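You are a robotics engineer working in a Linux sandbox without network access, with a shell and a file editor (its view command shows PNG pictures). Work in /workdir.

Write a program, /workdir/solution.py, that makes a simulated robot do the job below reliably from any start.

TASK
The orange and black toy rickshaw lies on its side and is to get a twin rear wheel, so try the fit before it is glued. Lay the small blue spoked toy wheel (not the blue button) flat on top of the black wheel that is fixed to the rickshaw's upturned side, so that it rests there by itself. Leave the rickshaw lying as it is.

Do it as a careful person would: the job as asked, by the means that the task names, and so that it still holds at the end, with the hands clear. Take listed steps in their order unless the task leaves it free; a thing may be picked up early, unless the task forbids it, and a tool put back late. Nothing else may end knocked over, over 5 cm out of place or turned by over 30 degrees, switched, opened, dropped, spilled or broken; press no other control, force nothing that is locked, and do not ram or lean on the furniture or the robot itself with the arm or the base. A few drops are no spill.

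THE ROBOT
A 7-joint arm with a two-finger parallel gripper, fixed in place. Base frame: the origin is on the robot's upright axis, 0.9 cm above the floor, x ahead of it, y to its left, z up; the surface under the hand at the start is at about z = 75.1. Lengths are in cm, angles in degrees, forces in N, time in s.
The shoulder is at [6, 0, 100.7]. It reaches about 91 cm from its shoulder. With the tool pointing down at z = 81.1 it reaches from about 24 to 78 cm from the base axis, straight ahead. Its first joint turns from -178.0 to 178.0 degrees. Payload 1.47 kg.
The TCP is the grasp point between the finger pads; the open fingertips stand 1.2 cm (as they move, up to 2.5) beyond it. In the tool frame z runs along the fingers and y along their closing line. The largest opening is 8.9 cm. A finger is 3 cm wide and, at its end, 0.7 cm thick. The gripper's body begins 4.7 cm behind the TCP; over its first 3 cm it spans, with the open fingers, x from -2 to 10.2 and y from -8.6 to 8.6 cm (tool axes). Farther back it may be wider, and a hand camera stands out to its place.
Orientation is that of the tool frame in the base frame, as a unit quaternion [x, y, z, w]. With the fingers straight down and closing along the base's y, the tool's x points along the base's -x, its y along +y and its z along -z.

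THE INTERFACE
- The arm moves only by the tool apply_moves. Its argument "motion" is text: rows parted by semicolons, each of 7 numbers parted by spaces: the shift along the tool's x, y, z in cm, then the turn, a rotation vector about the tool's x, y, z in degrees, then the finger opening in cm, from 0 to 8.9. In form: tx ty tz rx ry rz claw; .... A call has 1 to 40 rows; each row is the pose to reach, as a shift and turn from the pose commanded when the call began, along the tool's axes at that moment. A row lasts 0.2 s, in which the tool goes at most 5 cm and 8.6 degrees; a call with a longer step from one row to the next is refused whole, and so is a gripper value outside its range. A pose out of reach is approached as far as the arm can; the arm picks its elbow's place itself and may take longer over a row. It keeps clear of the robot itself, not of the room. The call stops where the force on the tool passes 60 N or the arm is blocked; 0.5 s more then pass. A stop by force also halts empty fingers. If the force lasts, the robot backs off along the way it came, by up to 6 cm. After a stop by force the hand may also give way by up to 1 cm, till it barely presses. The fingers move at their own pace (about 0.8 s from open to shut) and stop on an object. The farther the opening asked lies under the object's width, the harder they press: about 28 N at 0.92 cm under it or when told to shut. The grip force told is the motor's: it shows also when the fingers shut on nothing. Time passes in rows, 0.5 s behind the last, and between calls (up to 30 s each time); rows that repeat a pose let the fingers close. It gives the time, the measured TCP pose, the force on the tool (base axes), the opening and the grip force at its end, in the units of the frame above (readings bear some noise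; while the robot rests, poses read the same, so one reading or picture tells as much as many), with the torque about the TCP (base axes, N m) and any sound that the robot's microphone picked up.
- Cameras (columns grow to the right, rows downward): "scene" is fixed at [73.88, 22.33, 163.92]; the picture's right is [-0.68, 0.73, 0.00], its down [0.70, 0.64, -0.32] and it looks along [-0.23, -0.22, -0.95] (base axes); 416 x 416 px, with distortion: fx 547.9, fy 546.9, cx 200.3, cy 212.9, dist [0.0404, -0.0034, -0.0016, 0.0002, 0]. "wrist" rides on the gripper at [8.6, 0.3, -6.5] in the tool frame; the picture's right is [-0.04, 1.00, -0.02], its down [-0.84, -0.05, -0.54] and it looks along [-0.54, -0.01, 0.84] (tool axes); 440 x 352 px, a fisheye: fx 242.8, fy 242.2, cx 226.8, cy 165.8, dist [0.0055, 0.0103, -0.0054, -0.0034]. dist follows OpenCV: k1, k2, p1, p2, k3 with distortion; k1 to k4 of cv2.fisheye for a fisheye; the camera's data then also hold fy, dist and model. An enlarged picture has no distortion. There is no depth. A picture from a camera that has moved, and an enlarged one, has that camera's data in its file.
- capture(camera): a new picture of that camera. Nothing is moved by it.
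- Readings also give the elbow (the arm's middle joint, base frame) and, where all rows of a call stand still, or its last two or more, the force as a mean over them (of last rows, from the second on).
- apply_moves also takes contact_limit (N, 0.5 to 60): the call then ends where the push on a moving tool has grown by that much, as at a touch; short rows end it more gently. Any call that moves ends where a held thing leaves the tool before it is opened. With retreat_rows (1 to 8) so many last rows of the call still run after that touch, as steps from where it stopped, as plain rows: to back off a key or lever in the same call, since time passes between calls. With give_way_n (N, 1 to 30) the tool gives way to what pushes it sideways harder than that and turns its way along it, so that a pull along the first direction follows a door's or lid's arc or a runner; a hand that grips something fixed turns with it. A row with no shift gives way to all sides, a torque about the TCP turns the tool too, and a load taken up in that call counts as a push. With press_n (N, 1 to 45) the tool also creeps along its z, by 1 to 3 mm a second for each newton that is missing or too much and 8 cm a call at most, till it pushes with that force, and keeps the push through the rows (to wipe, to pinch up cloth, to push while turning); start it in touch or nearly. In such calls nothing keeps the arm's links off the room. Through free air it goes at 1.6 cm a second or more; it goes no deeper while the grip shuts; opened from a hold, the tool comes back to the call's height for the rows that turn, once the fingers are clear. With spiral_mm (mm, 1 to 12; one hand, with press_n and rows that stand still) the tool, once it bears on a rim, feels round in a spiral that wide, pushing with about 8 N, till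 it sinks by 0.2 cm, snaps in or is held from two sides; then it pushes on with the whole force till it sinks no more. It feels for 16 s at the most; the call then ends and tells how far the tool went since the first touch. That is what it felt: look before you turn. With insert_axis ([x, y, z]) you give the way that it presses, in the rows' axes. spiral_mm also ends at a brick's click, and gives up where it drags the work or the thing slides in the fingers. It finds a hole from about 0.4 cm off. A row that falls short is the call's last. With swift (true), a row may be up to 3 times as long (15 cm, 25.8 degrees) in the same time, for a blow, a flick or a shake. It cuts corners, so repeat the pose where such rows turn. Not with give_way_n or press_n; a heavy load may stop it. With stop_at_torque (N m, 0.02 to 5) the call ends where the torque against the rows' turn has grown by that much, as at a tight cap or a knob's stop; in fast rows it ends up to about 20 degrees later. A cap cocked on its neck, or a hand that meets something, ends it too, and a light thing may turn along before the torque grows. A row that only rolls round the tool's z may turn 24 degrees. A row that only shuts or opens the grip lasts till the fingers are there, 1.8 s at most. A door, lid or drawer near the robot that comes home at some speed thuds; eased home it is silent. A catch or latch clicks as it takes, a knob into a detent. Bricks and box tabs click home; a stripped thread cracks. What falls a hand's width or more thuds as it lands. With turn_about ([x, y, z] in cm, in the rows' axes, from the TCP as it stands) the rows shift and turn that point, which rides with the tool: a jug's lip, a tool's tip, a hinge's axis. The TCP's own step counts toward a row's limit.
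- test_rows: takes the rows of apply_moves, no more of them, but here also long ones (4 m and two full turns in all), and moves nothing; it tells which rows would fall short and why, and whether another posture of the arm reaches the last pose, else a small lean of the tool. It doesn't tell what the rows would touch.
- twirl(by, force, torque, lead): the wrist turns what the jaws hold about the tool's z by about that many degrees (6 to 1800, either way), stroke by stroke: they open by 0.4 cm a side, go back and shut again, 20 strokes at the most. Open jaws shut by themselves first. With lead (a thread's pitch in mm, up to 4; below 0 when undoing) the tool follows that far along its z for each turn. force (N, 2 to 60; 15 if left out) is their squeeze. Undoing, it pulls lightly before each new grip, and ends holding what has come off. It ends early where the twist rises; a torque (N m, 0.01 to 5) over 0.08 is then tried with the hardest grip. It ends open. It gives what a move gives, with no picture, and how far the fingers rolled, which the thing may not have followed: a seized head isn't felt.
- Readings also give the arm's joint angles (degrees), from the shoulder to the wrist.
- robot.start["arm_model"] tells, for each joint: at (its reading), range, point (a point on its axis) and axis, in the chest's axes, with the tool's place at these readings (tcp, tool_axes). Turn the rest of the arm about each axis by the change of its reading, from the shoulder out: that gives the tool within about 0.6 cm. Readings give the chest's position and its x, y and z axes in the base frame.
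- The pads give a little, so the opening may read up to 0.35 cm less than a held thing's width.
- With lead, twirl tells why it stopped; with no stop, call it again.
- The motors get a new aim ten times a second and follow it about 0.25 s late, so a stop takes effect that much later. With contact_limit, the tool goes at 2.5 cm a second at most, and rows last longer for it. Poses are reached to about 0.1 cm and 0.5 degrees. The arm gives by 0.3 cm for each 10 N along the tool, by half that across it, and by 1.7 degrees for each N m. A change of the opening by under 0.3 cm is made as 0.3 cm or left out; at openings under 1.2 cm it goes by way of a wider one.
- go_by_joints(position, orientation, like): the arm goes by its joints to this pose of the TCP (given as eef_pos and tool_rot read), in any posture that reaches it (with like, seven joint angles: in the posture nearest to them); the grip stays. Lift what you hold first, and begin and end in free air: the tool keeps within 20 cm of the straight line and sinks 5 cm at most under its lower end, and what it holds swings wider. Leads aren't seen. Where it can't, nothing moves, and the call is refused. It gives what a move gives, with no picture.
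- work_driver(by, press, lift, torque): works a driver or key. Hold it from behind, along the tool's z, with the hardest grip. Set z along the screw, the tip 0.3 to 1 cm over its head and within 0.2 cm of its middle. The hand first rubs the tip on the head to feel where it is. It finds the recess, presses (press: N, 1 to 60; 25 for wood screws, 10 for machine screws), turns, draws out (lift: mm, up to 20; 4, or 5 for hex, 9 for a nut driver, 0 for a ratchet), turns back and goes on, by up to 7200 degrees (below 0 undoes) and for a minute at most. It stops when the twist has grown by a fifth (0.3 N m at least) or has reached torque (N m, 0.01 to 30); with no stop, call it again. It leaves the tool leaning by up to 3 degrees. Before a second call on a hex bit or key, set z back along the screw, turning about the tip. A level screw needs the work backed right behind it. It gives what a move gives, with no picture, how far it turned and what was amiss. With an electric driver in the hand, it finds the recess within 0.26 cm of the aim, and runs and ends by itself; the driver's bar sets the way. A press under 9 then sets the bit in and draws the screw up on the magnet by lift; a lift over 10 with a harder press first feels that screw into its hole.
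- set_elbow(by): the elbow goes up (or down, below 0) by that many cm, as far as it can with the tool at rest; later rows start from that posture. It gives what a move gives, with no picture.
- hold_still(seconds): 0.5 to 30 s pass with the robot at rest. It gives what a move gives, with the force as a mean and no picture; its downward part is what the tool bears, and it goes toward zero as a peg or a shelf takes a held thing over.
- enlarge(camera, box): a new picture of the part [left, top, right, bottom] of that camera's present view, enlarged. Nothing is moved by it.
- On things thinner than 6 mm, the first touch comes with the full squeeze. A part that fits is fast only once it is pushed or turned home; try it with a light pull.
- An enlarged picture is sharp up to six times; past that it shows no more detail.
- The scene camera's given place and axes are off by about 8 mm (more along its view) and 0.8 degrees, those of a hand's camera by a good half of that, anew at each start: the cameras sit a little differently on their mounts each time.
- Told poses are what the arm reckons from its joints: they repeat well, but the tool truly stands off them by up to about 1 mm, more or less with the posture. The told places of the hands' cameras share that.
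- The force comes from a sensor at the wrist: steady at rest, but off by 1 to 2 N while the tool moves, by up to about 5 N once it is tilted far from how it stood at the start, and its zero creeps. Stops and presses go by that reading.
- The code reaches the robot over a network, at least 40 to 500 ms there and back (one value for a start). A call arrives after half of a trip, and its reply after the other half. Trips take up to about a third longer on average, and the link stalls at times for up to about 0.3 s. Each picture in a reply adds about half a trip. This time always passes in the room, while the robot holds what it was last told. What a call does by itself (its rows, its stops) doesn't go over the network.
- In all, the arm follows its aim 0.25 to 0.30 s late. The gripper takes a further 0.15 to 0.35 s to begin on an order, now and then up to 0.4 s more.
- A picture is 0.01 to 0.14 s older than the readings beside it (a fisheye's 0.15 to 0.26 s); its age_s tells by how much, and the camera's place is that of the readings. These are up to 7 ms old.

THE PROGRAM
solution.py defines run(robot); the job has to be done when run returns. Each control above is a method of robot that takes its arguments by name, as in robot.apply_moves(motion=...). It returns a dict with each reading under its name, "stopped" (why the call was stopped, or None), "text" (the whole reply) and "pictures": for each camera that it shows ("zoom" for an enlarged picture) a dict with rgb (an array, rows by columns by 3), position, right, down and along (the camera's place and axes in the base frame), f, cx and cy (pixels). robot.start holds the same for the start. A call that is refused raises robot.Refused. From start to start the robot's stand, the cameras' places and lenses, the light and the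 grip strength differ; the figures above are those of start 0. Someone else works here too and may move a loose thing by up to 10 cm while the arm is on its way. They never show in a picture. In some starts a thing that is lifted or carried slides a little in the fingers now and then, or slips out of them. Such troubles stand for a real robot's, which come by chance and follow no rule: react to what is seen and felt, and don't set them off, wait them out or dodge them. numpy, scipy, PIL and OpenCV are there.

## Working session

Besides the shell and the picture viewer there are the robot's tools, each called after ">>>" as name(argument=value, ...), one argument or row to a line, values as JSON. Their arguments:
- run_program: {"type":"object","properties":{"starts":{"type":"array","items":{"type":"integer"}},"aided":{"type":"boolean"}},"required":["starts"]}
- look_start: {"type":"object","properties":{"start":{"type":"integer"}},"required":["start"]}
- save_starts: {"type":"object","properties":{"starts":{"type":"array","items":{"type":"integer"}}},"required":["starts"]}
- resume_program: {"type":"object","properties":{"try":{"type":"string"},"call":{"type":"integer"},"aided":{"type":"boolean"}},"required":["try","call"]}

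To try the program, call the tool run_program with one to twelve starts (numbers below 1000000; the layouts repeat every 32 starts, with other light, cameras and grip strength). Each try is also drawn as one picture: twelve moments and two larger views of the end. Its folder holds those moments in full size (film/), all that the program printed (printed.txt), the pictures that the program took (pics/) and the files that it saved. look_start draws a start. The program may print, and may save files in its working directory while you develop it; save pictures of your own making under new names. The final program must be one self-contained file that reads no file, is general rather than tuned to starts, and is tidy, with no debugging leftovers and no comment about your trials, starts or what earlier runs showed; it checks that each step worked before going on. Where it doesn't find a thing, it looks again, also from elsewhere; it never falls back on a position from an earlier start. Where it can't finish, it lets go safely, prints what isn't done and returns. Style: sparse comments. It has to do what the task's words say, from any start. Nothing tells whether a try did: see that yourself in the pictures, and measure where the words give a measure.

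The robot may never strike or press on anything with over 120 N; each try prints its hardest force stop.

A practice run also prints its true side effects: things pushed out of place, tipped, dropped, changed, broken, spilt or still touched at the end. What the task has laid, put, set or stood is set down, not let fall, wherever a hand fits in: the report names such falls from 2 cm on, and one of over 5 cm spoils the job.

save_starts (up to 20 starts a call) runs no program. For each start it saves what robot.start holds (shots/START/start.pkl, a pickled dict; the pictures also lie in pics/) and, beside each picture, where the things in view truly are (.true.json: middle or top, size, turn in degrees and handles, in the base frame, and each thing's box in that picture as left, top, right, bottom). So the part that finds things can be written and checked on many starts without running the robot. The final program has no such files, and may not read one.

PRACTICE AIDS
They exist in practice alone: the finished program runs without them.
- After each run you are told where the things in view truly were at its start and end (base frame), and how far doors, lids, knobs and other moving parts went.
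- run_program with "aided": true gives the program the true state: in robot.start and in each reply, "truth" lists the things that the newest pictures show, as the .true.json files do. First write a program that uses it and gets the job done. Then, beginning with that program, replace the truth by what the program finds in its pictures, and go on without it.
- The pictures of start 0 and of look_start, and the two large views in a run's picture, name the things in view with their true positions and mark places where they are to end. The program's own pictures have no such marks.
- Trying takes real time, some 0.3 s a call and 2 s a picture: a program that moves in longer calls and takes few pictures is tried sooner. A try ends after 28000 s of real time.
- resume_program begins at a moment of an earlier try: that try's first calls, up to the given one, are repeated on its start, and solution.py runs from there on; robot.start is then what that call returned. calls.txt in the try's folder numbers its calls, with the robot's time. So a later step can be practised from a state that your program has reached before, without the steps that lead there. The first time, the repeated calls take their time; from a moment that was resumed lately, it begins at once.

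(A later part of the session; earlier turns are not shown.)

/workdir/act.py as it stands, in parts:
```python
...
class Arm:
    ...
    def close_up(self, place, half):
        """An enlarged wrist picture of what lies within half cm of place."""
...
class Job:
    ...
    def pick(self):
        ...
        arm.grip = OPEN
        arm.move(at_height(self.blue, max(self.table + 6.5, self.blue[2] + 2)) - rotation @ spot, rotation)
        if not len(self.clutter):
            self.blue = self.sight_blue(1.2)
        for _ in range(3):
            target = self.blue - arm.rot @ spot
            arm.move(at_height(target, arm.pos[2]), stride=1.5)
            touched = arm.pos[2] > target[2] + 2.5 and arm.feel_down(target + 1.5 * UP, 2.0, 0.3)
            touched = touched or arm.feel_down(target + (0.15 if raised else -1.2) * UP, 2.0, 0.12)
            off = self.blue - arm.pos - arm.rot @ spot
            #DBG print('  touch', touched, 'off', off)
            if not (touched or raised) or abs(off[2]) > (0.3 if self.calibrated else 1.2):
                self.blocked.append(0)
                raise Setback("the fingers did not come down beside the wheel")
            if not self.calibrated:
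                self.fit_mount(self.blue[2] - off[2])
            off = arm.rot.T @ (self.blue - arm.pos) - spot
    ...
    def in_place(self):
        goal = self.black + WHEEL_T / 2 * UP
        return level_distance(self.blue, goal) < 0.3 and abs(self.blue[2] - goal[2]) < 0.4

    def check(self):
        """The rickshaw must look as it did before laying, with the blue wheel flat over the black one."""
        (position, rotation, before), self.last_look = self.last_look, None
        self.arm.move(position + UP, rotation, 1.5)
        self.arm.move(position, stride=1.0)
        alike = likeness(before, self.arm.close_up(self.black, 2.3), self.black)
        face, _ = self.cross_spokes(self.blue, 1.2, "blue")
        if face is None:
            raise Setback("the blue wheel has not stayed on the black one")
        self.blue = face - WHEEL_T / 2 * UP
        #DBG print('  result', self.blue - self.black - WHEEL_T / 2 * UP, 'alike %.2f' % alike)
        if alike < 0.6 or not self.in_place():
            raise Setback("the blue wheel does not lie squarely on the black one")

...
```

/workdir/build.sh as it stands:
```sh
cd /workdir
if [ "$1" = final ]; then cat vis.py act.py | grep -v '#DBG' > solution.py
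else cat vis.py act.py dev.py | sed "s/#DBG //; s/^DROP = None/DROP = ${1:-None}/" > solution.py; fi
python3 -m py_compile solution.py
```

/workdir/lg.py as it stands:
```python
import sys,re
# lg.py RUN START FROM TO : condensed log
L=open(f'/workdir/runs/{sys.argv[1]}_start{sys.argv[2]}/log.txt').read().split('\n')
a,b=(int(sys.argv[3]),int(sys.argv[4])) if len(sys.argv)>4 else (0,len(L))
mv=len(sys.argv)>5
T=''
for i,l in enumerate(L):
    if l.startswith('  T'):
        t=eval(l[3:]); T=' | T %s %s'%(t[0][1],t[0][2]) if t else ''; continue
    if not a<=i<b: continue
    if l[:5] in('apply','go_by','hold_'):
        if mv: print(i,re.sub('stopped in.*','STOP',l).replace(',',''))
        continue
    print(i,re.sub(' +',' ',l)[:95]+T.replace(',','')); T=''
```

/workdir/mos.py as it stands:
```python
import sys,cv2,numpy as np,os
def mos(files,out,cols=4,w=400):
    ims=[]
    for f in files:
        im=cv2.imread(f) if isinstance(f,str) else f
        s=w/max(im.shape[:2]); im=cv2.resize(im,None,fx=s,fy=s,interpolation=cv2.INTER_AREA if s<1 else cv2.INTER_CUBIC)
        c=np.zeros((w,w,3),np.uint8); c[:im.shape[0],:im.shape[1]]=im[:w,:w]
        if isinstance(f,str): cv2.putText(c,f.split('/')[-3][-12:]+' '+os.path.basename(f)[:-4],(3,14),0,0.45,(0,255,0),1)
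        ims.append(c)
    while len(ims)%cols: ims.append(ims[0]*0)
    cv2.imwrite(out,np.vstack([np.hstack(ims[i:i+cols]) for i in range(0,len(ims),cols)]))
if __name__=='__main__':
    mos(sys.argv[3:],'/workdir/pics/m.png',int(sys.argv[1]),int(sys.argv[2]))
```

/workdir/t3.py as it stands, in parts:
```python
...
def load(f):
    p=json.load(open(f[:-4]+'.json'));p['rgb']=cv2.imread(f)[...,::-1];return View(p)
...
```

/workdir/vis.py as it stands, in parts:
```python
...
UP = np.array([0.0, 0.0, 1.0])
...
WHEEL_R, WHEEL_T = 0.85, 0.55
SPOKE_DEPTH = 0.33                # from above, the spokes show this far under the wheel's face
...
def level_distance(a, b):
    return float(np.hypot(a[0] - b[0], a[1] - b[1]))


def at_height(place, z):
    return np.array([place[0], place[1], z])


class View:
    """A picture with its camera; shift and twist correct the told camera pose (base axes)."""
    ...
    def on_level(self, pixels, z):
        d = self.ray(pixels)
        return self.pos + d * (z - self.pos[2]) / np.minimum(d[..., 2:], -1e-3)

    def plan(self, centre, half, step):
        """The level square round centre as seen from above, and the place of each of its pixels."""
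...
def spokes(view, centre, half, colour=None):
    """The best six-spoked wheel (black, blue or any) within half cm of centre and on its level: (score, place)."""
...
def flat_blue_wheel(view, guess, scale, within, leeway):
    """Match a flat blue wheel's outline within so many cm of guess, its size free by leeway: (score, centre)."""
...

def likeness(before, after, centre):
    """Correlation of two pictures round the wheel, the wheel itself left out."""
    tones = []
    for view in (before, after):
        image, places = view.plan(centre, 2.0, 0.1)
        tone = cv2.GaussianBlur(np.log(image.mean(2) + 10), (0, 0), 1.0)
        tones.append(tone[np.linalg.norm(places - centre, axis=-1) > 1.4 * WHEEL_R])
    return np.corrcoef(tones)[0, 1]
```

```bash
cd /workdir && python3 mos.py 6 240 $(for s in $(seq 110 121); do ls runs/022_start$s/pics/*zoom.png | tail -1; done); cmp solution.py runs/022_start121/solution.py && echo same; grep -n "open(\|truth\|DBG" solution.py; grep -n "#" solution.py | cut -c1-130
```

```text
same
12:ROUGH_TABLE = 76.0                # only aims the first looks; heights are measured
14:SPOKE_DEPTH = 0.33                # from above, the spokes show this far under the wheel's face
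15:SPOKE_TOP = 0.18                  # aslant, in the fingers, they show this far over its centre
17:TIP_Z, TIP_X = 2.55, 1.55         # corner of a nearly shut fingertip, tool frame
19:OFF_PAPER = 0.12                  # lift that keeps shutting fingers from rucking the newspaper
20:CARRY = 1.2                       # height at which the wheel crosses the free table
325:        self.mount = np.zeros(6)   # shift and twist of the wrist camera off its told pose, tool frame
415:        self.scale = 1.0           # the blue wheel's size against WHEEL_R
416:        self.blue = None           # centre of the blue wheel, where last seen lying
417:        self.black = None          # middle of the black wheel's upper face
418:        self.held = None           # centre of the gripped wheel, tool frame
419:        self.gripped = None        # the same as it was when the fingers shut
420:        self.home = None           # where the blue wheel first lay
421:        self.last_look = None      # pose and picture of the black wheel just before laying
423:        self.axle = None           # direction of the blue wheel's axle while it does not lie flat
425:        self.blocked = []          # swings at which the fingers did not get down beside it
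431:    # Finding things
539:    # Learning where the wrist camera truly sits
566:    # Taking the wheel
684:    # Carrying and laying
704:        # One view gives a line; of the points on it, the one nearest to a plain sag is taken.
770:        # A pressed rickshaw rocks up against the fingers, which would drag it as they open.
```

View /workdir/pics/m.png

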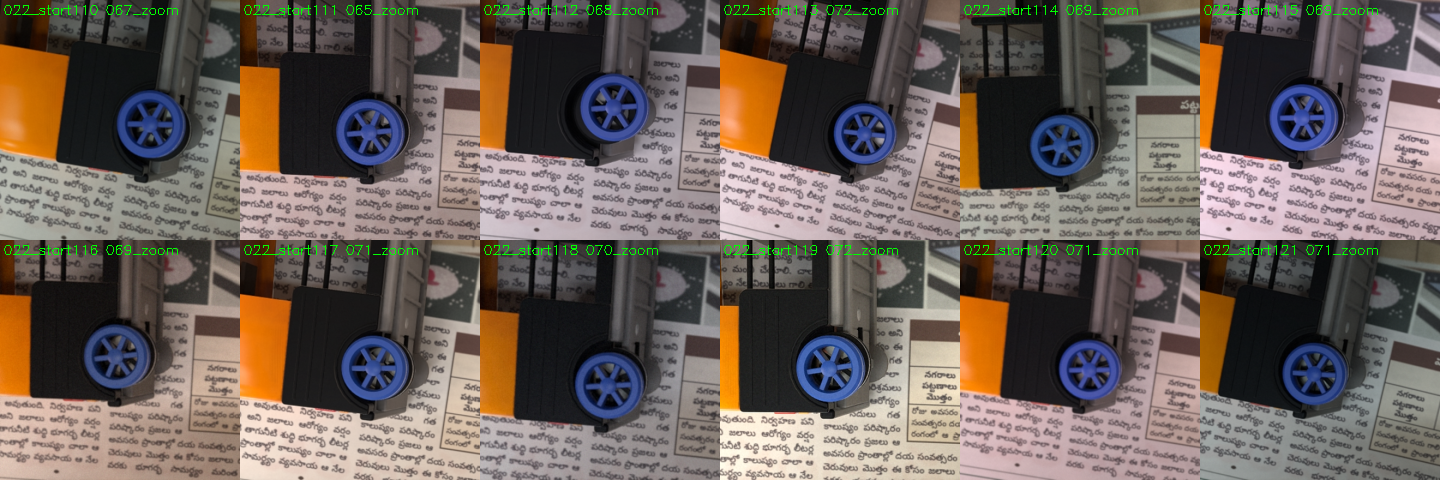

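View /workdir/runs/022_start112/film.png

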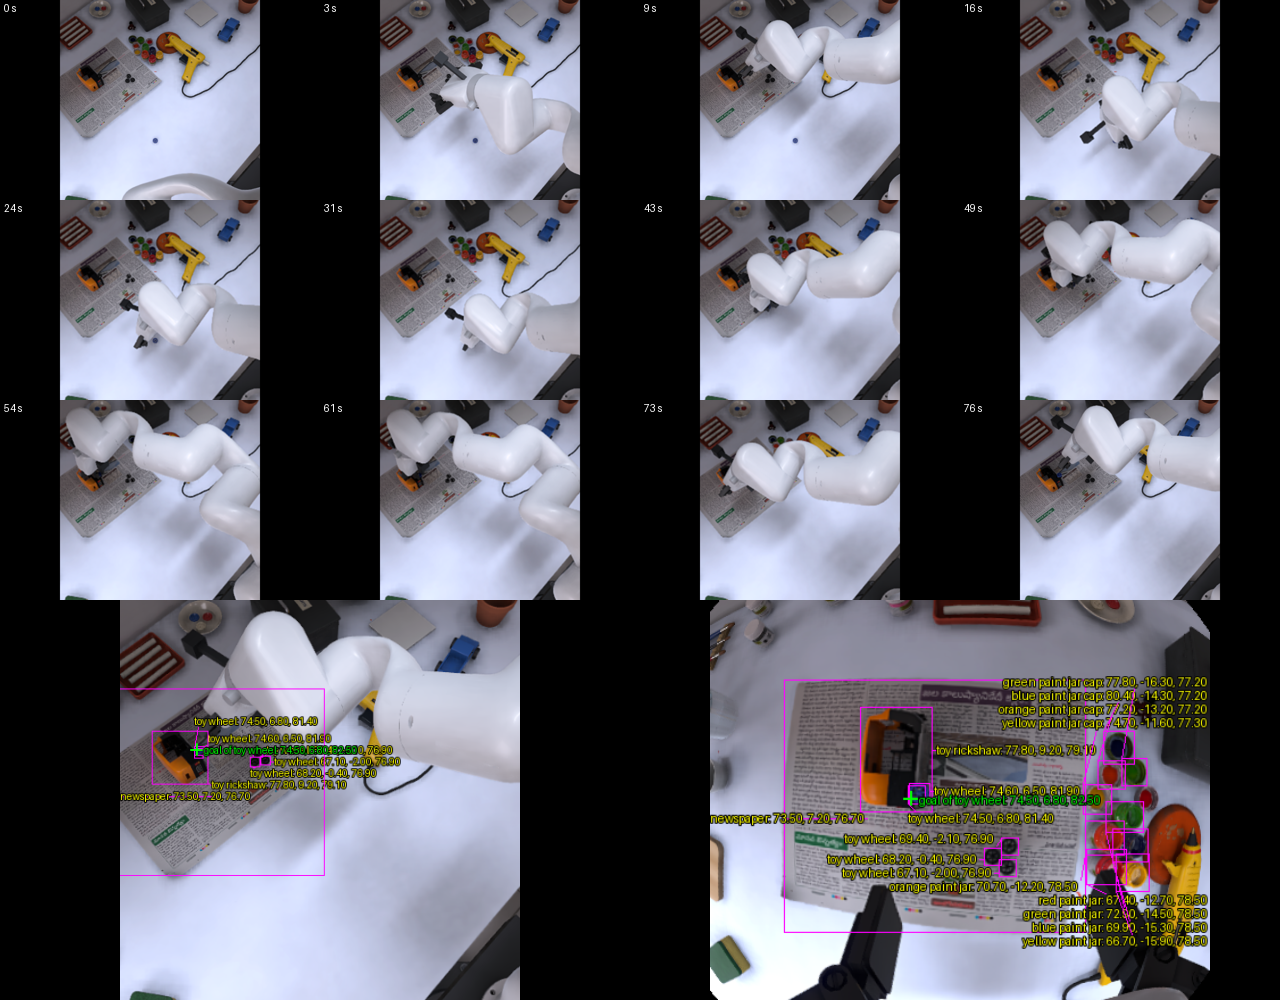

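```bash
cd /workdir && cat > t15.py <<'E'
import json,glob,cv2,numpy as np
from vis import *
np.set_printoptions(precision=2,suppress=True)
def V(f):
    j=json.load(open(f[:-4]+'.json')); j['rgb']=cv2.imread(f)[...,::-1]; return View(j)
def drift(before, after, centre):
    step, play = 0.05, 12
    (old, places), (new, _) = before.plan(centre, 1.9, step), after.plan(centre, 1.9 + play * step, step)
    old, new = (cv2.GaussianBlur(np.log(image.mean(2) + 10), (0, 0), 1.5) for image in (old, new))
    beside = np.linalg.norm(places - centre, axis=-1) > 1.5 * WHEEL_R
    _, alike, _, pixel = cv2.minMaxLoc(cv2.matchTemplate(new, old, cv2.TM_CCOEFF_NORMED, mask=beside.astype(np.uint8)))
    return alike, at_height((np.array(pixel) - play) * step, 0)
for d in sorted(glob.glob('runs/022_*')+glob.glob('runs/017_*')):
    fs=sorted(glob.glob(d+'/pics/*_zoom.png')); after=V(fs[-3])
    before=min((V(f) for f in fs[-12:-3]),key=lambda v:np.linalg.norm(v.pos-after.pos))
    z=V(fs[-1]).pos[2]-19-0.27
    s,p=spokes(before,before.on_level(before.size/2,z-SPOKE_DEPTH),1.2,'black'); k=p+SPOKE_DEPTH*UP
    s2,b=spokes(after,k+0.22*UP,1.0,'blue')
    a,sh=drift(before,after,k)
    print(d[-3:],'alike %.2f'%likeness(before,after,k),'best %.2f'%a,sh[:2],'blue-black before',(b-k)[:2],'after',(b-k-sh)[:2])
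E
python3 t15.py; python3 mos.py 6 240 $(ls runs/022_start112/pics/*zoom.png | tail -7 | head -6)
```

```text
100 alike 1.00 best 1.00 [0.05 0.  ] blue-black before [0.2  0.12] after [0.15 0.12]
101 alike 1.00 best 1.00 [0.05 0.  ] blue-black before [-0.09 -0.05] after [-0.14 -0.05]
102 alike 1.00 best 1.00 [0. 0.] blue-black before [ 0.09 -0.14] after [ 0.09 -0.14]
103 alike 1.00 best 1.00 [0. 0.] blue-black before [ 0.   -0.04] after [ 0.   -0.04]
104 alike 1.00 best 1.00 [ 0.   -0.05] blue-black before [0.05 0.06] after [0.05 0.11]
105 alike 0.99 best 0.99 [0.15 0.  ] blue-black before [-0.03 -0.06] after [-0.18 -0.06]
106 alike 1.00 best 1.00 [-0.05  0.  ] blue-black before [ 0.02 -0.01] after [ 0.07 -0.01]
107 alike 1.00 best 1.00 [ 0.   -0.05] blue-black before [0.16 0.03] after [0.16 0.08]
108 alike 1.00 best 1.00 [ 0.05 -0.05] blue-black before [ 0.19 -0.04] after [0.14 0.01]
109 alike 0.99 best 1.00 [ 0.05 -0.05] blue-black before [-0.05 -0.06] after [-0.1  -0.01]
110 alike 0.99 best 1.00 [ 0.05 -0.05] blue-black before [0.15 0.04] after [0.1  0.09]
111 alike 1.00 best 1.00 [ 0.   -0.05] blue-black before [-0.11  0.04] after [-0.11  0.09]
112 alike 0.97 best 0.99 [-0.05  0.2 ] blue-black before [-0.02 -0.04] after [ 0.03 -0.24]
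113 alike 1.00 best 1.00 [0. 0.] blue-black before [ 0.05 -0.04] after [ 0.05 -0.04]
114 alike 0.99 best 1.00 [ 0.05 -0.05] blue-black before [-0.    0.05] after [-0.05  0.1 ]
115 alike 1.00 best 1.00 [0. 0.] blue-black before [-0.08  0.14] after [-0.08  0.14]
116 alike 0.98 best 1.00 [ 0.1 -0.1] blue-black before [0.03 0.02] after [-0.07  0.12]
117 alike 0.99 best 1.00 [-0.05  0.05] blue-black before [-0.07  0.16] after [-0.02  0.11]
118 alike 1.00 best 1.00 [0. 0.] blue-black before [-0.16  0.03] after [-0.16  0.03]
119 alike 0.99 best 1.00 [0.05 0.  ] blue-black before [-0.09  0.09] after [-0.14  0.09]
120 alike 1.00 best 1.00 [-0.05  0.  ] blue-black before [-0.15 -0.02] after [-0.1  -0.02]
121 alike 1.00 best 1.00 [0.05 0.  ] blue-black before [-0.09 -0.02] after [-0.14 -0.02]
```

View /workdir/pics/m.png

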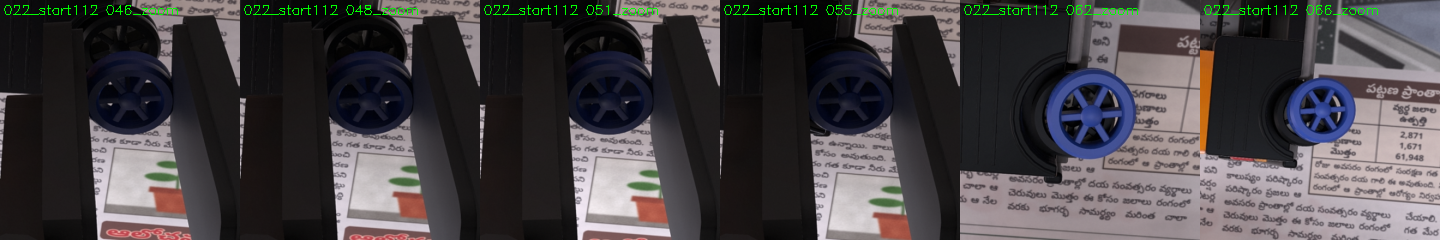

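```bash
cd /workdir && cp solution.py solution_022.py && python3 - <<'E'
s=open('vis.py').read()
a=s.index("def likeness")
s=s[:a]+'''def drift(before, after, centre):
    """How far what is round a wheel has shifted between two pictures: (correlation, shift)."""
    step, play = 0.05, 12
    (old, places), (new, _) = before.plan(centre, 1.9, step), after.plan(centre, 1.9 + play * step, step)
    old, new = (cv2.GaussianBlur(np.log(image.mean(2) + 10), (0, 0), 1.5) for image in (old, new))
    beside = np.linalg.norm(places - centre, axis=-1) > 1.5 * WHEEL_R
    _, alike, _, pixel = cv2.minMaxLoc(cv2.matchTemplate(new, old, cv2.TM_CCOEFF_NORMED, mask=beside.astype(np.uint8)))
    return alike, at_height((np.array(pixel) - play) * step, 0)
'''
open('vis.py','w').write(s)
s=open('act.py').read()
s=s.replace('''        alike = likeness(before, self.arm.close_up(self.black, 2.3), self.black)
''','''        alike, shift = drift(before, self.arm.close_up(self.black, 2.3), self.black)
        self.black = self.black + shift
''')
s=s.replace("level_distance(self.blue, goal) < 0.3 and","level_distance(self.blue, goal) < 0.35 and")
s=s.replace("'alike %.2f' % alike)","'alike %.2f' % alike, shift)")
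open('act.py','w').write(s)
E
cat > offc.py <<'E'

_lay = Job.lay; _n = []
def _l(self):
    if _n: return _lay(self)
    _n.append(1); a = self.black[0] * 1000; d = 0.48 * np.array([np.cos(a), np.sin(a), 0]); print('Off-centre by', d)
    self.black = self.black + d; _lay(self); self.black = self.black - d
Job.lay = _l
E
sh build.sh && cat offc.py >> solution.py
```

```text
(no output)
```

>>> run_program(
  starts=[16,19,23],
  aided=true,
)

```text
start 16: the program ran to its end; ended at 214 s after 144 calls; force stops 0; side effects: none; picture: runs/023_start16/film.png
truly, at the start (base frame, cm): toy wheel middle [44.4, 8.3, 76.9], turned -89.0 degrees; toy wheel middle [74.6, 6.6, 81.4], turned -79.0 degrees; toy wheel middle [67.1, -2.1, 76.9], turned -89.0 degrees; toy wheel middle [68.2, -0.4, 76.9], turned -64.0 degrees; toy wheel middle [69.3, -2.1, 76.9], turned -39.0 degrees; newspaper middle [73.5, 7.2, 76.7], its own corners [[61.6, 24.4, 78.9], [58.9, -9.5, 77.2], [86.3, -10.9, 76.6], [88.1, 23.9, 77.0]], 100% lying open; toy rickshaw middle [77.9, 9.0, 79.1], turned -1.0 degrees; red paint jar middle [67.4, -12.7, 78.5], turned -117.0 degrees; sponge middle [45.4, 41.8, 78.2]; yellow paint jar middle [66.7, -15.9, 78.5], turned -149.0 degrees; glue gun trigger middle [59.2, -21.6, 78.7], slid to -0.0 (shut 0.0, open 1.4); blue paint jar middle [69.9, -15.3, 78.5], turned -159.0 degrees; glue gun middle [60.7, -20.0, 78.8], turned 9.0 degrees; glue gun stand middle [67.1, -21.7, 79.6], turned to 0.0 degrees (shut 0.0, open 80.0); wooden plaque middle [63.2, 45.3, 77.2], turned -103.0 degrees
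truly, at the end (base frame, cm): 
truly, parts that move: glue gun trigger slides from 0 (shut) to 14 (open) mm: -0 at the start, -0 to -0 on the way, -0 at the end; glue gun stand turns from 0 (shut) to 80 (open) degrees: 0 at the start, 0 to 0 on the way, 0 at the end; rear axle turns from 0 (shut) to 360 (open) degrees: 0 at the start, 0 to 0 on the way, 0 at the end; front axle turns from 0 (shut) to 360 (open) degrees: 0 at the start, 0 to 0 on the way, 0 at the end
Off-centre by [ 0.16 -0.45  0.  ]
  result [ 0.15 -0.4  -0.09] alike 1.00 [ 0.05 -0.05  0.  ]
Trying again: the blue wheel does not lie squarely on the black one.
Trying again: the fingers did not take the wheel.
  result [ 0.12 -0.06 -0.1 ] alike 1.00 [0.   0.05 0.  ]
Done: the blue wheel rests on the rickshaw's black wheel.

start 19: the program ran to its end; ended at 128 s after 92 calls; force stops 0; side effects: none; picture: runs/023_start19/film.png
truly, at the start (base frame, cm): toy wheel middle [48.3, 3.4, 76.2], turned -97.0 degrees; toy wheel middle [77.9, -2.5, 80.7], turned -87.0 degrees; glue gun trigger middle [58.7, -28.3, 78.0], slid to -0.0 (shut 0.0, open 1.4); glue gun middle [60.4, -26.9, 78.1], turned 1.0 degrees; glue gun stand middle [66.5, -29.5, 78.9], turned to 0.0 degrees (shut 0.0, open 80.0); yellow paint jar middle [66.9, -23.6, 77.8], turned -157.0 degrees; red paint jar middle [68.1, -20.6, 77.8], turned -125.0 degrees; blue paint jar middle [70.2, -23.5, 77.8], turned -167.0 degrees; orange paint jar middle [71.5, -20.5, 77.8], turned -132.0 degrees; clay saucer middle [68.4, -31.8, 76.6], turned -97.0 degrees; toy wheel middle [69.2, -10.0, 76.2], turned -97.0 degrees; green paint jar middle [73.3, -23.1, 77.8], turned -159.0 degrees; rear axle middle [52.1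, -47.1, 77.1], turned to 0.0 degrees (shut 0.0, open 360.0); toy wheel middle [70.6, -8.6, 76.2], turned -72.0 degrees; toy wheel middle [71.5, -10.4, 76.2], turned -47.0 degrees; red paint jar cap middle [74.7, -27.2, 76.5], turned -97.0 degrees
truly, at the end (base frame, cm): toy wheel middle [77.9, -2.5, 81.2], turned -102.0 degrees; toy wheel middle [77.9, -2.6, 80.7], turned -86.0 degrees; toy wheel middle [70.6, -8.6, 76.2], turned -72.0 degrees; toy rickshaw middle [81.4, -0.6, 78.4], turned -9.0 degrees; toy wheel middle [71.5, -10.4, 76.2], turned -47.0 degrees; toy wheel middle [69.3, -10.0, 76.2], turned -97.0 degrees; newspaper middle [76.9, -1.7, 76.0], its own corners [[67.5, 16.9, 78.2], [60.2, -16.3, 76.5], [87.1, -21.5, 75.9], [93.7, 12.7, 76.3]], 100% lying open; orange paint jar middle [71.5, -20.5, 77.8], turned -132.0 degrees; red paint jar middle [68.1, -20.6, 77.8], turned -125.0 degrees; yellow paint jar cap middle [75.4, -20.5, 76.5], turned -97.0 degrees; green paint jar middle [73.3, -23.1, 77.8], turned -159.0 degrees; blue paint jar middle [70.2, -23.5, 77.8], turned -167.0 degrees; orange paint jar cap middle [77.8, -22.5, 76.5], turned -97.0 degrees; yellow paint jar middle [66.9, -23.6, 77.8], turned -157.0 degrees; blue paint jar cap middle [80.7, -24.0, 76.5], turned -97.0 degrees; green paint jar cap middle [77.9, -25.6, 76.5], turned -97.0 degrees
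truly, parts that move: glue gun trigger slides from 0 (shut) to 14 (open) mm: -0 at the start, -0 to -0 on the way, -0 at the end; glue gun stand turns from 0 (shut) to 80 (open) degrees: 0 at the start, 0 to 0 on the way, 0 at the end; rear axle turns from 0 (shut) to 360 (open) degrees: 0 at the start, 0 to 0 on the way, 0 at the end
Off-centre by [0.05 0.48 0.  ]
  result [ 0.18  0.44 -0.17] alike 0.99 [0.   0.05 0.  ]
Trying again: the blue wheel does not lie squarely on the black one.
  result [ 0.04  0.03 -0.05] alike 1.00 [0. 0. 0.]
Done: the blue wheel rests on the rickshaw's black wheel.

start 23: the program ran to its end; ended at 145 s after 125 calls; force stops 0; side effects: none; picture: runs/023_start23/film.png
truly, at the start (base frame, cm): toy wheel middle [46.6, 8.1, 75.8], turned -85.0 degrees; toy wheel middle [76.9, 8.2, 80.3], turned -76.0 degrees; toy wheel middle [69.8, -0.9, 75.8], turned -85.0 degrees; toy wheel middle [70.9, 0.8, 75.8], turned -60.0 degrees; toy wheel middle [72.1, -0.8, 75.8], turned -36.0 degrees; red paint jar middle [70.8, -11.5, 77.4], turned -113.0 degrees; newspaper middle [75.7, 8.7, 75.6], its own corners [[62.9, 25.2, 77.9], [62.1, -8.8, 76.2], [89.6, -8.6, 75.6], [89.4, 26.2, 76.0]], 100% lying open; toy rickshaw middle [80.0, 10.8, 78.1], turned 2.0 degrees; glue gun trigger middle [63.1, -20.9, 77.6], slid to -0.0 (shut 0.0, open 1.4); yellow paint jar middle [70.2, -14.7, 77.4], turned -145.0 degrees; orange paint jar middle [74.1, -10.8, 77.4], turned -120.0 degrees; glue gun middle [64.5, -19.1, 77.8], turned 12.0 degrees; blue paint jar middle [73.4, -13.9, 77.4], turned -155.0 degrees; sponge middle [49.1, 40.5, 77.2]; glue gun stand middle [71.0, -20.5, 78.5], turned to 0.0 degrees (shut 0.0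, open 80.0); green paint jar middle [76.4, -12.9, 77.4], turned -147.0 degrees
truly, at the end (base frame, cm): toy wheel middle [77.0, 8.2, 80.8], turned -91.0 degrees; toy wheel middle [76.9, 8.1, 80.3], turned -75.0 degrees; toy wheel middle [70.9, 0.8, 75.8], turned -61.0 degrees; toy wheel middle [72.1, -0.8, 75.8], turned -36.0 degrees; toy rickshaw middle [80.0, 10.7, 78.1], turned 2.0 degrees; toy wheel middle [69.9, -0.9, 75.8], turned -85.0 degrees; newspaper middle [75.8, 8.8, 75.6], its own corners [[63.0, 25.2, 77.8], [62.2, -8.7, 76.2], [89.6, -8.6, 75.6], [89.5, 26.2, 76.0]], 100% lying open; orange paint jar middle [74.1, -10.8, 77.4], turned -120.0 degrees; red paint jar middle [70.8, -11.5, 77.4], turned -113.0 degrees; yellow paint jar cap middle [78.0, -9.9, 76.2], turned -86.0 degrees; green paint jar middle [76.4, -12.9, 77.4], turned -147.0 degrees; blue paint jar middle [73.4, -13.9, 77.4], turned -155.0 degrees; orange paint jar cap middle [80.6, -11.5, 76.2], turned -85.0 degrees; yellow paint jar middle [70.2, -14.7, 77.4], turned -145.0 degrees; blue paint jar cap middle [83.8, -12.4, 76.2], turned -85.0 degrees; green paint jar cap middle [81.3, -14.5, 76.2], turned -85.0 degrees
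truly, parts that move: glue gun trigger slides from 0 (shut) to 14 (open) mm: -0 at the start, -0 to -0 on the way, -0 at the end; glue gun stand turns from 0 (shut) to 80 (open) degrees: 0 at the start, 0 to 0 on the way, 0 at the end; rear axle turns from 0 (shut) to 360 (open) degrees: 0 at the start, 0 to 0 on the way, 0 at the end; front axle turns from 0 (shut) to 360 (open) degrees: 0 at the start, 0 to 0 on the way, 0 at the end
Off-centre by [ 0.16 -0.45  0.  ]
  result [ 0.26 -0.37  0.14] alike 1.00 [0. 0. 0.]
Trying again: the blue wheel does not lie squarely on the black one.
  result [ 0.2   0.04 -0.14] alike 1.00 [0. 0. 0.]
Done: the blue wheel rests on the rickshaw's black wheel.
```

```bash
cd /workdir && for s in 16 19 23; do n=$(grep -n "does not lie squarely" runs/023_start$s/log.txt | head -1 | cut -d: -f1); python3 lg.py 023 $s $((n-3)) $((n+ (s==16?25:19) )) m | grep -v "Bspokes\|w 8\.\|lean" | cut -c1-120; echo; done
```

```text
80  face [74.84 6.16 82.26] miss 0.014 | T [74.9 6.2 81.9] 2
81  result [ 0.15 -0.4 -0.09] alike 1.00 [ 0.05 -0.05 0. ]
82 Trying again: the blue wheel does not lie squarely on the black one.
86  inspect blue 0.81 spokes 0.41 [74.83 6.14 78.66] | T [74.9 6.2 81.9] 2
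93  inspect blue 0.87 spokes 0.53 [74.48 5.75 78.65] | T [74.9 6.2 81.9] 2
96  inspect blue 0.84 spokes 0.52 [74.91 6.25 78.87] | T [74.9 6.2 81.9] 2
103  face [74.87 6.17 82.29] miss 0.009
104 apply 124.2 [75.14 6.25 86.46] F [-0.1 -0.1 0.0] w 2.69 0.1  
105 apply 125.6 [75.03 6.1 86.44] F [-0.5 -0.4 0.0] w 2.69 0.1  
106 apply 130.0 [75.06 6.18 84.57] F [-0.1 -0.2 0.2] w 2.69 0.0  
107  touch False off [ 0. -0.01 -0.18]

79  face [78.07 -2. 81.37] miss 0.062 | T [78.0 -2.0 81.2] 1
80  result [ 0.18 0.44 -0.17] alike 0.99 [0. 0.05 0. ]
81 Trying again: the blue wheel does not lie squarely on the black one.
85  inspect blue 0.85 spokes 0.50 [77.99 -2.01 78.24] | T [78.0 -2.0 81.2] 1
92  face [77.99 -2.04 81.46] miss 0.001
93 apply 88.4 [78.19 -2.01 85.49] F [0.1 0.2 0.1] w 2.72 0.1  
94 apply 89.7 [78.32 -2.04 85.5] F [0.0 -0.1 -0.2] w 2.72 0.1  
95 apply 93.8 [78.35 -2.02 83.81] F [0.1 -0.1 0.0] w 2.72 0.1  
96  touch False off [-0.09 -0.01 -0.25]
97  seat off [-0.1 0.01 0.25]
98 apply 95.9 [78.32 -1.99 83.7] F [0.3 0.0 0.2] w 1.73 22.6  
99 apply 97.6 [78.23 -2.02 84.93] F [0.0 0.2 0.2] w 1.73 22.4  
100 apply 99.9 [71.95 -2.18 85.01] F [0.4 0.0 0.0] w 1.73 21.8  

80  face [77.09 7.86 81.24] miss 0.023 | T [77.1 7.8 80.8] 2
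81  result [ 0.26 -0.37 0.14] alike 1.00 [0. 0. 0.]
82 Trying again: the blue wheel does not lie squarely on the black one.
86  inspect blue 0.74 spokes 0.43 [77.03 7.88 78.02] | T [77.1 7.8 80.8] 2
91  inspect blue 0.00 spokes 0.00 [39.36 28.75 74.07] | T [77.1 7.8 80.8] 2
97  inspect blue 0.83 spokes 0.49 [77.1 7.69 77.87] | T [77.1 7.8 80.8] 2
100  inspect blue 0.77 spokes 0.51 [77.04 7.95 78.1 ] | T [77.1 7.8 80.8] 2
```

```bash
cd /workdir && python3 lg.py 023 16 107 140 m | grep -v "Bspokes\|w 8\.\|lean" | cut -c1-120; echo;  python3 lg.py 023 23 100 116 m | grep -v "Bspokes\|w 8\.\|lean" | cut -c1-120
```

```text
107  touch False off [ 0. -0.01 -0.18] | T [74.9 6.2 81.9] 2
108  seat off [-0.01 0.01 0.17]
109 apply 132.0 [75.05 6.17 84.62] F [-0.3 -0.5 1.4] w 0.77 0.0  
110 apply 134.1 [75.05 6.17 84.62] F [-0.4 -0.3 0.1] w 2.69 0.1  
111 Trying again: the fingers did not take the wheel.
113 apply 135.8 [75.02 6.2 86.6] F [-0.1 0.0 0.1] w 2.69 0.1  
116  inspect blue 0.25 spokes 0.04 [74.33 8.18 84.01] | T [81.5 1.7 76.9] 0
119  inspect blue 0.92 spokes 0.84 [81.44 1.72 76.75] | T [81.5 1.7 76.9] 0
126  face [81.45 1.69 77.3 ] miss 0.007
127 apply 148.4 [82.0 1.75 85.66] F [-0.6 -0.4 0.5] w 2.69 0.1  
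128 apply 149.8 [82.01 1.76 85.66] F [-0.5 -0.4 0.3] w 2.69 0.2  
129 apply 154.2 [82.05 1.7 80.87] F [-0.1 -0.2 0.1] w 2.69 0.0  
130 apply 158.0 [82.06 1.78 79.44] F [-0.3 -0.3 0.6] w 2.69 0.1 STOP
131 apply 159.5 [82.07 1.78 79.44] F [-0.1 -0.3 0.8] w 2.69 0.1 STOP
132  touch True off [-0.02 -0.04 -0.07]
133  seat off [-0.04 0.04 0.06]
134 apply 161.0 [82.09 1.74 79.53] F [0.0 -0.3 0.1] w 2.69 0.0  
135 apply 163.0 [82.09 1.73 79.52] F [-0.1 -0.4 0.1] w 1.73 22.4  
136 apply 164.8 [82.08 1.71 80.7] F [-0.5 -0.1 0.1] w 1.73 22.2  
137 apply 167.2 [82.06 1.72 85.99] F [-0.3 -0.1 0.1] w 1.73 22.8  
138 apply 170.9 [68.41 6.0 86.02] F [-0.2 -0.6 0.2] w 1.73 22.7  

100  inspect blue 0.77 spokes 0.51 [77.04 7.95 78.1 ] | T [77.1 7.8 80.8] 2
107  face [77.06 7.9 80.85] miss 0.026
108 apply 102.3 [77.19 7.88 84.96] F [0.0 -0.5 0.5] w 2.73 0.0  
109 apply 103.6 [77.33 7.83 84.92] F [-0.1 -0.4 0.2] w 2.73 0.1  
110 apply 107.8 [77.32 7.91 83.2] F [0.2 -0.1 1.6] w 2.73 0.4 STOP
111 apply 109.4 [77.33 7.92 83.22] F [0.2 -0.4 1.7] w 2.73 0.5 STOP
112  touch True off [-0.04 -0.03 -0.27]
113  seat off [-0.06 0.03 0.26]
114 apply 110.6 [77.31 7.92 83.29] F [0.4 -0.2 1.4] w 2.73 0.1  
115 apply 112.6 [77.31 7.91 83.3] F [0.4 -0.3 0.3] w 1.73 26.6  
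```

```bash
cd /workdir && sed -i 's/target + (0.15 if raised else -1.2) \* UP/target - (0.05 if raised else 1.2) * UP/' act.py && grep -n "if raised else 1.2" act.py && sh build.sh && cat offc.py >> solution.py
```

```text
381:            touched = touched or arm.feel_down(target - (0.05 if raised else 1.2) * UP, 2.0, 0.12)
```

>>> run_program(
  starts=[16,25,27,29],
  aided=true,
)

```text
start 16: the program ran to its end; ended at 180 s after 124 calls; force stops 0; side effects: none; picture: runs/024_start16/film.png
truly, at the start (base frame, cm): toy wheel middle [44.4, 8.3, 76.9], turned -89.0 degrees; toy wheel middle [74.6, 6.6, 81.4], turned -79.0 degrees; toy wheel middle [67.1, -2.1, 76.9], turned -89.0 degrees; toy wheel middle [68.2, -0.4, 76.9], turned -64.0 degrees; toy wheel middle [69.3, -2.1, 76.9], turned -39.0 degrees; newspaper middle [73.5, 7.2, 76.7], its own corners [[61.6, 24.4, 78.9], [58.9, -9.5, 77.2], [86.3, -10.9, 76.6], [88.1, 23.9, 77.0]], 100% lying open; toy rickshaw middle [77.9, 9.0, 79.1], turned -1.0 degrees; red paint jar middle [67.4, -12.7, 78.5], turned -117.0 degrees; sponge middle [45.4, 41.8, 78.2]; yellow paint jar middle [66.7, -15.9, 78.5], turned -149.0 degrees; glue gun trigger middle [59.2, -21.6, 78.7], slid to -0.0 (shut 0.0, open 1.4); blue paint jar middle [69.9, -15.3, 78.5], turned -159.0 degrees; glue gun middle [60.7, -20.0, 78.8], turned 9.0 degrees; glue gun stand middle [67.1, -21.7, 79.6], turned to 0.0 degrees (shut 0.0, open 80.0); wooden plaque middle [63.2, 45.3, 77.2], turned -103.0 degrees
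truly, at the end (base frame, cm): toy wheel middle [74.7, 6.6, 81.9], turned -94.0 degrees; toy wheel middle [74.6, 6.5, 81.4], turned -79.0 degrees; toy wheel middle [68.2, -0.4, 76.9], turned -64.0 degrees; toy wheel middle [69.4, -2.1, 76.9], turned -39.0 degrees; toy rickshaw middle [77.9, 8.9, 79.1], turned -1.0 degrees; toy wheel middle [67.1, -2.1, 76.9], turned -89.0 degrees; newspaper middle [73.5, 7.2, 76.7], its own corners [[61.6, 24.4, 78.9], [58.9, -9.5, 77.2], [86.3, -10.9, 76.6], [88.1, 23.9, 77.0]], 100% lying open; orange paint jar middle [70.7, -12.2, 78.5], turned -124.0 degrees; red paint jar middle [67.4, -12.7, 78.5], turned -117.0 degrees; yellow paint jar cap middle [74.7, -11.6, 77.3], turned -89.0 degrees; green paint jar middle [72.9, -14.5, 78.5], turned -151.0 degrees; blue paint jar middle [69.9, -15.3, 78.5], turned -159.0 degrees; orange paint jar cap middle [77.2, -13.2, 77.2], turned -89.0 degrees; yellow paint jar middle [66.7, -15.9, 78.5], turned -149.0 degrees; blue paint jar cap middle [80.4, -14.3, 77.2], turned -89.0 degrees; green paint jar cap middle [77.8, -16.3, 77.2], turned -89.0 degrees
truly, parts that move: glue gun trigger slides from 0 (shut) to 14 (open) mm: -0 at the start, -0 to -0 on the way, -0 at the end; glue gun stand turns from 0 (shut) to 80 (open) degrees: 0 at the start, 0 to 0 on the way, 0 at the end; rear axle turns from 0 (shut) to 360 (open) degrees: 0 at the start, 0 to 0 on the way, 0 at the end; front axle turns from 0 (shut) to 360 (open) degrees: 0 at the start, 0 to 0 on the way, 0 at the end
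Off-centre by [ 0.16 -0.45  0.  ]
  result [ 0.25 -0.45  0.03] alike 0.99 [ 0.05 -0.05  0.  ]
Trying again: the blue wheel does not lie squarely on the black one.
  result [-0.    0.04 -0.06] alike 1.00 [0. 0. 0.]
Done: the blue wheel rests on the rickshaw's black wheel.

start 25: the program ran to its end; ended at 129 s after 96 calls; force stops 0; side effects: none; picture: runs/024_start25/film.png
truly, at the start (base frame, cm): toy wheel middle [49.9, 6.2, 75.6], turned -96.0 degrees; toy wheel middle [79.7, 0.5, 80.1], turned -86.0 degrees; toy wheel middle [71.0, -7.1, 75.6], turned -96.0 degrees; glue gun trigger middle [60.6, -25.4, 77.4], slid to -0.0 (shut 0.0, open 1.4); toy wheel middle [72.4, -5.6, 75.6], turned -71.0 degrees; glue gun middle [62.3, -24.0, 77.5], turned 1.0 degrees; red paint jar middle [69.9, -17.7, 77.2], turned -124.0 degrees; toy wheel middle [73.3, -7.4, 75.6], turned -47.0 degrees; yellow paint jar middle [68.8, -20.7, 77.2], turned -156.0 degrees; orange paint jar middle [73.3, -17.6, 77.2], turned -131.0 degrees; blue paint jar middle [72.1, -20.5, 77.2], turned -166.0 degrees; glue gun stand middle [68.4, -26.6, 78.3], turned to 0.0 degrees (shut 0.0, open 80.0)
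truly, at the end (base frame, cm): toy wheel middle [79.6, 0.3, 80.6], turned -100.0 degrees; toy wheel middle [79.6, 0.4, 80.1], turned -85.0 degrees; toy wheel middle [72.4, -5.6, 75.6], turned -71.0 degrees; toy wheel middle [73.3, -7.4, 75.6], turned -47.0 degrees; toy wheel middle [71.1, -7.0, 75.6], turned -96.0 degrees; toy rickshaw middle [83.1, 2.4, 77.8], turned -8.0 degrees; newspaper middle [78.7, 1.3, 75.4], its own corners [[69.1, 19.9, 77.6], [62.0, -13.3, 75.9], [89.0, -18.4, 75.3], [95.4, 15.9, 75.7]], 100% lying open; orange paint jar middle [73.3, -17.6, 77.2], turned -131.0 degrees; red paint jar middle [69.9, -17.7, 77.2], turned -124.0 degrees; yellow paint jar cap middle [77.3, -17.5, 75.9], turned -97.0 degrees; green paint jar middle [75.2, -20.2, 77.2], turned -158.0 degrees; blue paint jar middle [72.1, -20.5, 77.2], turned -166.0 degrees; orange paint jar cap middle [79.6, -19.5, 75.9], turned -96.0 degrees; yellow paint jar middle [68.8, -20.7, 77.2], turned -156.0 degrees; blue paint jar cap middle [82.6, -21.0, 75.9], turned -96.0 degrees; green paint jar cap middle [79.8, -22.6, 75.9], turned -96.0 degrees
truly, parts that move: glue gun trigger slides from 0 (shut) to 14 (open) mm: -0 at the start, -0 to -0 on the way, -0 at the end; glue gun stand turns from 0 (shut) to 80 (open) degrees: 0 at the start, 0 to 0 on the way, 0 at the end
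Off-centre by [-0.24 -0.42  0.  ]
  result [-0.17 -0.4  -0.04] alike 1.00 [ 0.   -0.05  0.  ]
Trying again: the blue wheel does not lie squarely on the black one.
  result [-0.04 -0.09  0.1 ] alike 1.00 [-0.05  0.    0.  ]
Done: the blue wheel rests on the rickshaw's black wheel.

start 27: the program ran to its end; ended at 177 s after 149 calls; force stops 0; side effects: none; picture: runs/024_start27/film.png
truly, at the start (base frame, cm): toy wheel middle [48.0, 4.4, 75.4], turned -96.0 degrees; toy wheel middle [77.8, -1.1, 80.0], turned -86.0 degrees; sponge middle [55.0, 35.0, 76.8]; sanding block middle [55.0, 57.3, 76.7], turned -136.0 degrees; wooden plaque middle [69.8, 38.9, 75.8], turned -81.0 degrees
truly, at the end (base frame, cm): toy wheel middle [78.1, -0.8, 80.5], turned -102.0 degrees; toy wheel middle [77.8, -1.1, 80.0], turned -86.0 degrees
truly, parts that move: glue gun trigger slides from 0 (shut) to 14 (open) mm: -0 at the start, -0 to -0 on the way, -0 at the end; glue gun stand turns from 0 (shut) to 80 (open) degrees: 0 at the start, 0 to 0 on the way, 0 at the end; rear axle turns from 0 (shut) to 360 (open) degrees: 0 at the start, 0 to 0 on the way, 0 at the end; front axle turns from 0 (shut) to 360 (open) degrees: 0 at the start, 0 to 0 on the way, 0 at the end
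Off-centre by [0.3  0.38 0.  ]
  result [ 0.34  0.32 -0.08] alike 1.00 [0.05 0.   0.  ]
Trying again: the blue wheel does not lie squarely on the black one.
Not done: the blue wheel is not laid on the black wheel (the blue spoked wheel was not found).

start 29: the program ran to its end; ended at 128 s after 96 calls; force stops 0; side effects: none; picture: runs/024_start29/film.png
truly, at the start (base frame, cm): toy wheel middle [48.2, 7.4, 76.3], turned -89.0 degrees; toy wheel middle [78.4, 5.7, 80.9], turned -79.0 degrees; glue gun trigger middle [62.9, -22.5, 78.1], slid to -0.0 (shut 0.0, open 1.4); glue gun middle [64.4, -20.9, 78.3], turned 9.0 degrees; red paint jar middle [71.1, -13.6, 78.0], turned -117.0 degrees; yellow paint jar middle [70.4, -16.8, 78.0], turned -149.0 degrees; toy wheel middle [70.8, -3.0, 76.4], turned -89.0 degrees; glue gun stand middle [70.8, -22.6, 79.1], turned to 0.0 degrees (shut 0.0, open 80.0); toy wheel middle [71.9, -1.3, 76.4], turned -64.0 degrees; blue paint jar middle [73.7, -16.2, 78.0], turned -159.0 degrees; orange paint jar middle [74.5, -13.1, 78.0], turned -124.0 degrees; toy wheel middle [73.1, -3.0, 76.4], turned -39.0 degrees; green paint jar middle [76.7, -15.4, 78.0], turned -151.0 degrees; clay saucer middle [73.0, -24.6, 76.7], turned -89.0 degrees; yellow paint jar cap middle [78.4, -12.5, 76.7], turned -89.0 degrees; red paint jar cap middle [78.6, -19.2, 76.7], turned -89.0 degrees
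truly, at the end (base frame, cm): toy wheel middle [78.4, 5.6, 81.4], turned -94.0 degrees; toy wheel middle [78.3, 5.7, 80.9], turned -79.0 degrees; toy wheel middle [72.0, -1.3, 76.4], turned -64.0 degrees; toy wheel middle [73.1, -3.0, 76.4], turned -39.0 degrees; toy rickshaw middle [81.6, 8.2, 78.6], turned -1.0 degrees; toy wheel middle [70.8, -2.9, 76.4], turned -89.0 degrees; newspaper middle [77.3, 6.3, 76.2], its own corners [[65.4, 23.5, 78.4], [62.7, -10.4, 76.7], [90.1, -11.8, 76.1], [91.9, 23.0, 76.5]], 100% lying open; orange paint jar middle [74.5, -13.1, 78.0], turned -124.0 degrees; red paint jar middle [71.1, -13.6, 78.0], turned -117.0 degrees; yellow paint jar cap middle [78.4, -12.5, 76.7], turned -89.0 degrees; green paint jar middle [76.7, -15.4, 78.0], turned -151.0 degrees; blue paint jar middle [73.7, -16.2, 78.0], turned -159.0 degrees; orange paint jar cap middle [81.0, -14.2, 76.7], turned -89.0 degrees; yellow paint jar middle [70.4, -16.8, 78.0], turned -149.0 degrees; blue paint jar cap middle [84.1, -15.2, 76.7], turned -89.0 degrees; green paint jar cap middle [81.5, -17.2, 76.7], turned -89.0 degrees
truly, parts that move: glue gun trigger slides from 0 (shut) to 14 (open) mm: -0 at the start, -0 to -0 on the way, -0 at the end; glue gun stand turns from 0 (shut) to 80 (open) degrees: 0 at the start, 0 to 0 on the way, 0 at the end
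Off-centre by [ 0.33 -0.35  0.  ]
  result [ 0.45 -0.43 -0.01] alike 0.99 [0. 0. 0.]
Trying again: the blue wheel does not lie squarely on the black one.
  result [ 0.07 -0.15  0.16] alike 1.00 [-0.05  0.05  0.  ]
Done: the blue wheel rests on the rickshaw's black wheel.
```

```bash
cd /workdir; ls runs | tail -4; grep -n "if raised else 1.2\|drift(" act.py vis.py | cut -c1-140; grep -h "inspect blue" runs/024_start27/log.txt | cut -c1-70 | head -24; for s in 16 25 29; do echo $s; grep -h "inspect blue" runs/024_start$s/log.txt | tail -n +2 | cut -c1-70; done
```

```text
024_start16
024_start25
024_start27
024_start29
act.py:381:            touched = touched or arm.feel_down(target - (0.05 if raised else 1.2) * UP, 2.0, 0.12)
act.py:512:        alike, shift = drift(before, self.arm.close_up(self.black, 2.3), self.black)
vis.py:282:def drift(before, after, centre):
  inspect blue 0.92 spokes 0.91 [47.72  4.68 76.53]
  inspect blue 0.92 spokes 0.92 [47.68  4.68 76.59]
  inspect blue 0.87 spokes 0.42 [78.08 -0.75 77.35]
  inspect blue 0.00 spokes 0.00 [42.52 58.06 73.24]
  inspect blue 0.02 spokes 0.01 [ 42.55 -26.18  69.34]
  inspect blue 0.00 spokes 0.00 [40.61 -4.68 71.  ]
  inspect blue 0.00 spokes 0.00 [25.49 18.29 69.22]
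  inspect blue 0.03 spokes 0.01 [76.62 12.76 71.88]
  inspect blue 0.01 spokes 0.01 [37.05 14.25 71.04]
  inspect blue 0.01 spokes 0.01 [ 26.34 -19.86  77.65]
  inspect blue 0.04 spokes 0.01 [76.67 12.74 71.56]
  inspect blue 0.02 spokes 0.01 [67.02 17.63 67.92]
  inspect blue 0.01 spokes 0.01 [33.98 46.71 67.97]
  inspect blue 0.00 spokes 0.00 [51.23 -0.72 75.93]
  inspect blue 0.01 spokes 0.00 [24.9  18.44 81.45]
  inspect blue 0.09 spokes 0.02 [ 57.99 -26.77  78.43]
  inspect blue 0.00 spokes -0.00 [45.47 -5.65 75.02]
  inspect blue 0.01 spokes 0.01 [22.9  11.22 67.59]
16
  inspect blue 0.81 spokes 0.37 [74.87  6.09 79.11]
  inspect blue 0.00 spokes 0.00 [54.84 25.8  71.88]
  inspect blue 0.00 spokes 0.00 [36.37 21.41 70.25]
  inspect blue 0.85 spokes 0.50 [74.67  5.74 79.  ]
  inspect blue 0.83 spokes 0.48 [74.96  6.15 78.86]
25
  inspect blue 0.91 spokes 0.91 [49.67  6.57 76.6 ]
  inspect blue 0.82 spokes 0.50 [79.65 -0.02 77.87]
29
  inspect blue 0.91 spokes 0.89 [48.29  7.12 77.43]
  inspect blue 0.83 spokes 0.55 [78.86  5.07 78.65]
```

```bash
cd /workdir && cat > t16.py <<'E'
import json,glob,cv2,re,numpy as np
from vis import *
from mos import mos
np.set_printoptions(precision=1,suppress=True)
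ims=[]
for d in sorted(glob.glob('runs/02[34]_*')):
    L=open(d+'/log.txt').read().split('\n'); i=[k for k,l in enumerate(L) if 'squarely' in l][0]
    true=np.array(eval([l for l in L[:i] if l.startswith('  T')][-1][3:])[0][1]); row=[]
    for f in sorted(glob.glob(d+'/pics/*_zoom.png')):
        j=json.load(open(f[:-4]+'.json'))
        if int(f[-12:-9])<66 or 2*j['cx']/j['f']<0.5 or level_distance(j['position'],true)>3.5 or j['position'][2]-true[2]<14: continue
        j['rgb']=cv2.imread(f)[...,::-1]; v=View(j)
        place=v.pos-21*UP
        s,c=flat_blue_wheel(v,place,1,5,0.32)
        sc=[spokes(v,v.pos+(c-v.pos)*k+0.1*UP,0.3,'blue')[0] for k in (1,0.87)]
        row.append('%.2f dz%.1f %.2f/%.2f'%(s,c[2]-true[2],*sc))
        if len(row)==1: ims.append(v.plan(true,1.8,0.02)[0][...,::-1].astype(np.uint8))
    print(d[5:],row)
mos(ims,'pics/m.png',7,160)
E
python3 t16.py
```

```text
023_start16 ['0.81 dz-2.4 0.44/0.60', '0.87 dz-2.8 0.53/0.68', '0.84 dz-2.3 0.54/0.71', '0.25 dz2.8 0.05/0.05']
023_start19 ['0.85 dz-3.0 0.50/0.65']
023_start23 ['0.74 dz-2.3 0.44/0.59', '0.83 dz-2.4 0.52/0.62', '0.76 dz-2.3 0.53/0.65']
024_start16 ['0.82 dz-2.2 0.38/0.55', '0.85 dz-2.4 0.50/0.67', '0.83 dz-2.5 0.49/0.63']
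024_start25 ['0.82 dz-1.8 0.52/0.66']
024_start27 ['0.87 dz-2.3 0.42/0.55']
024_start29 []
```

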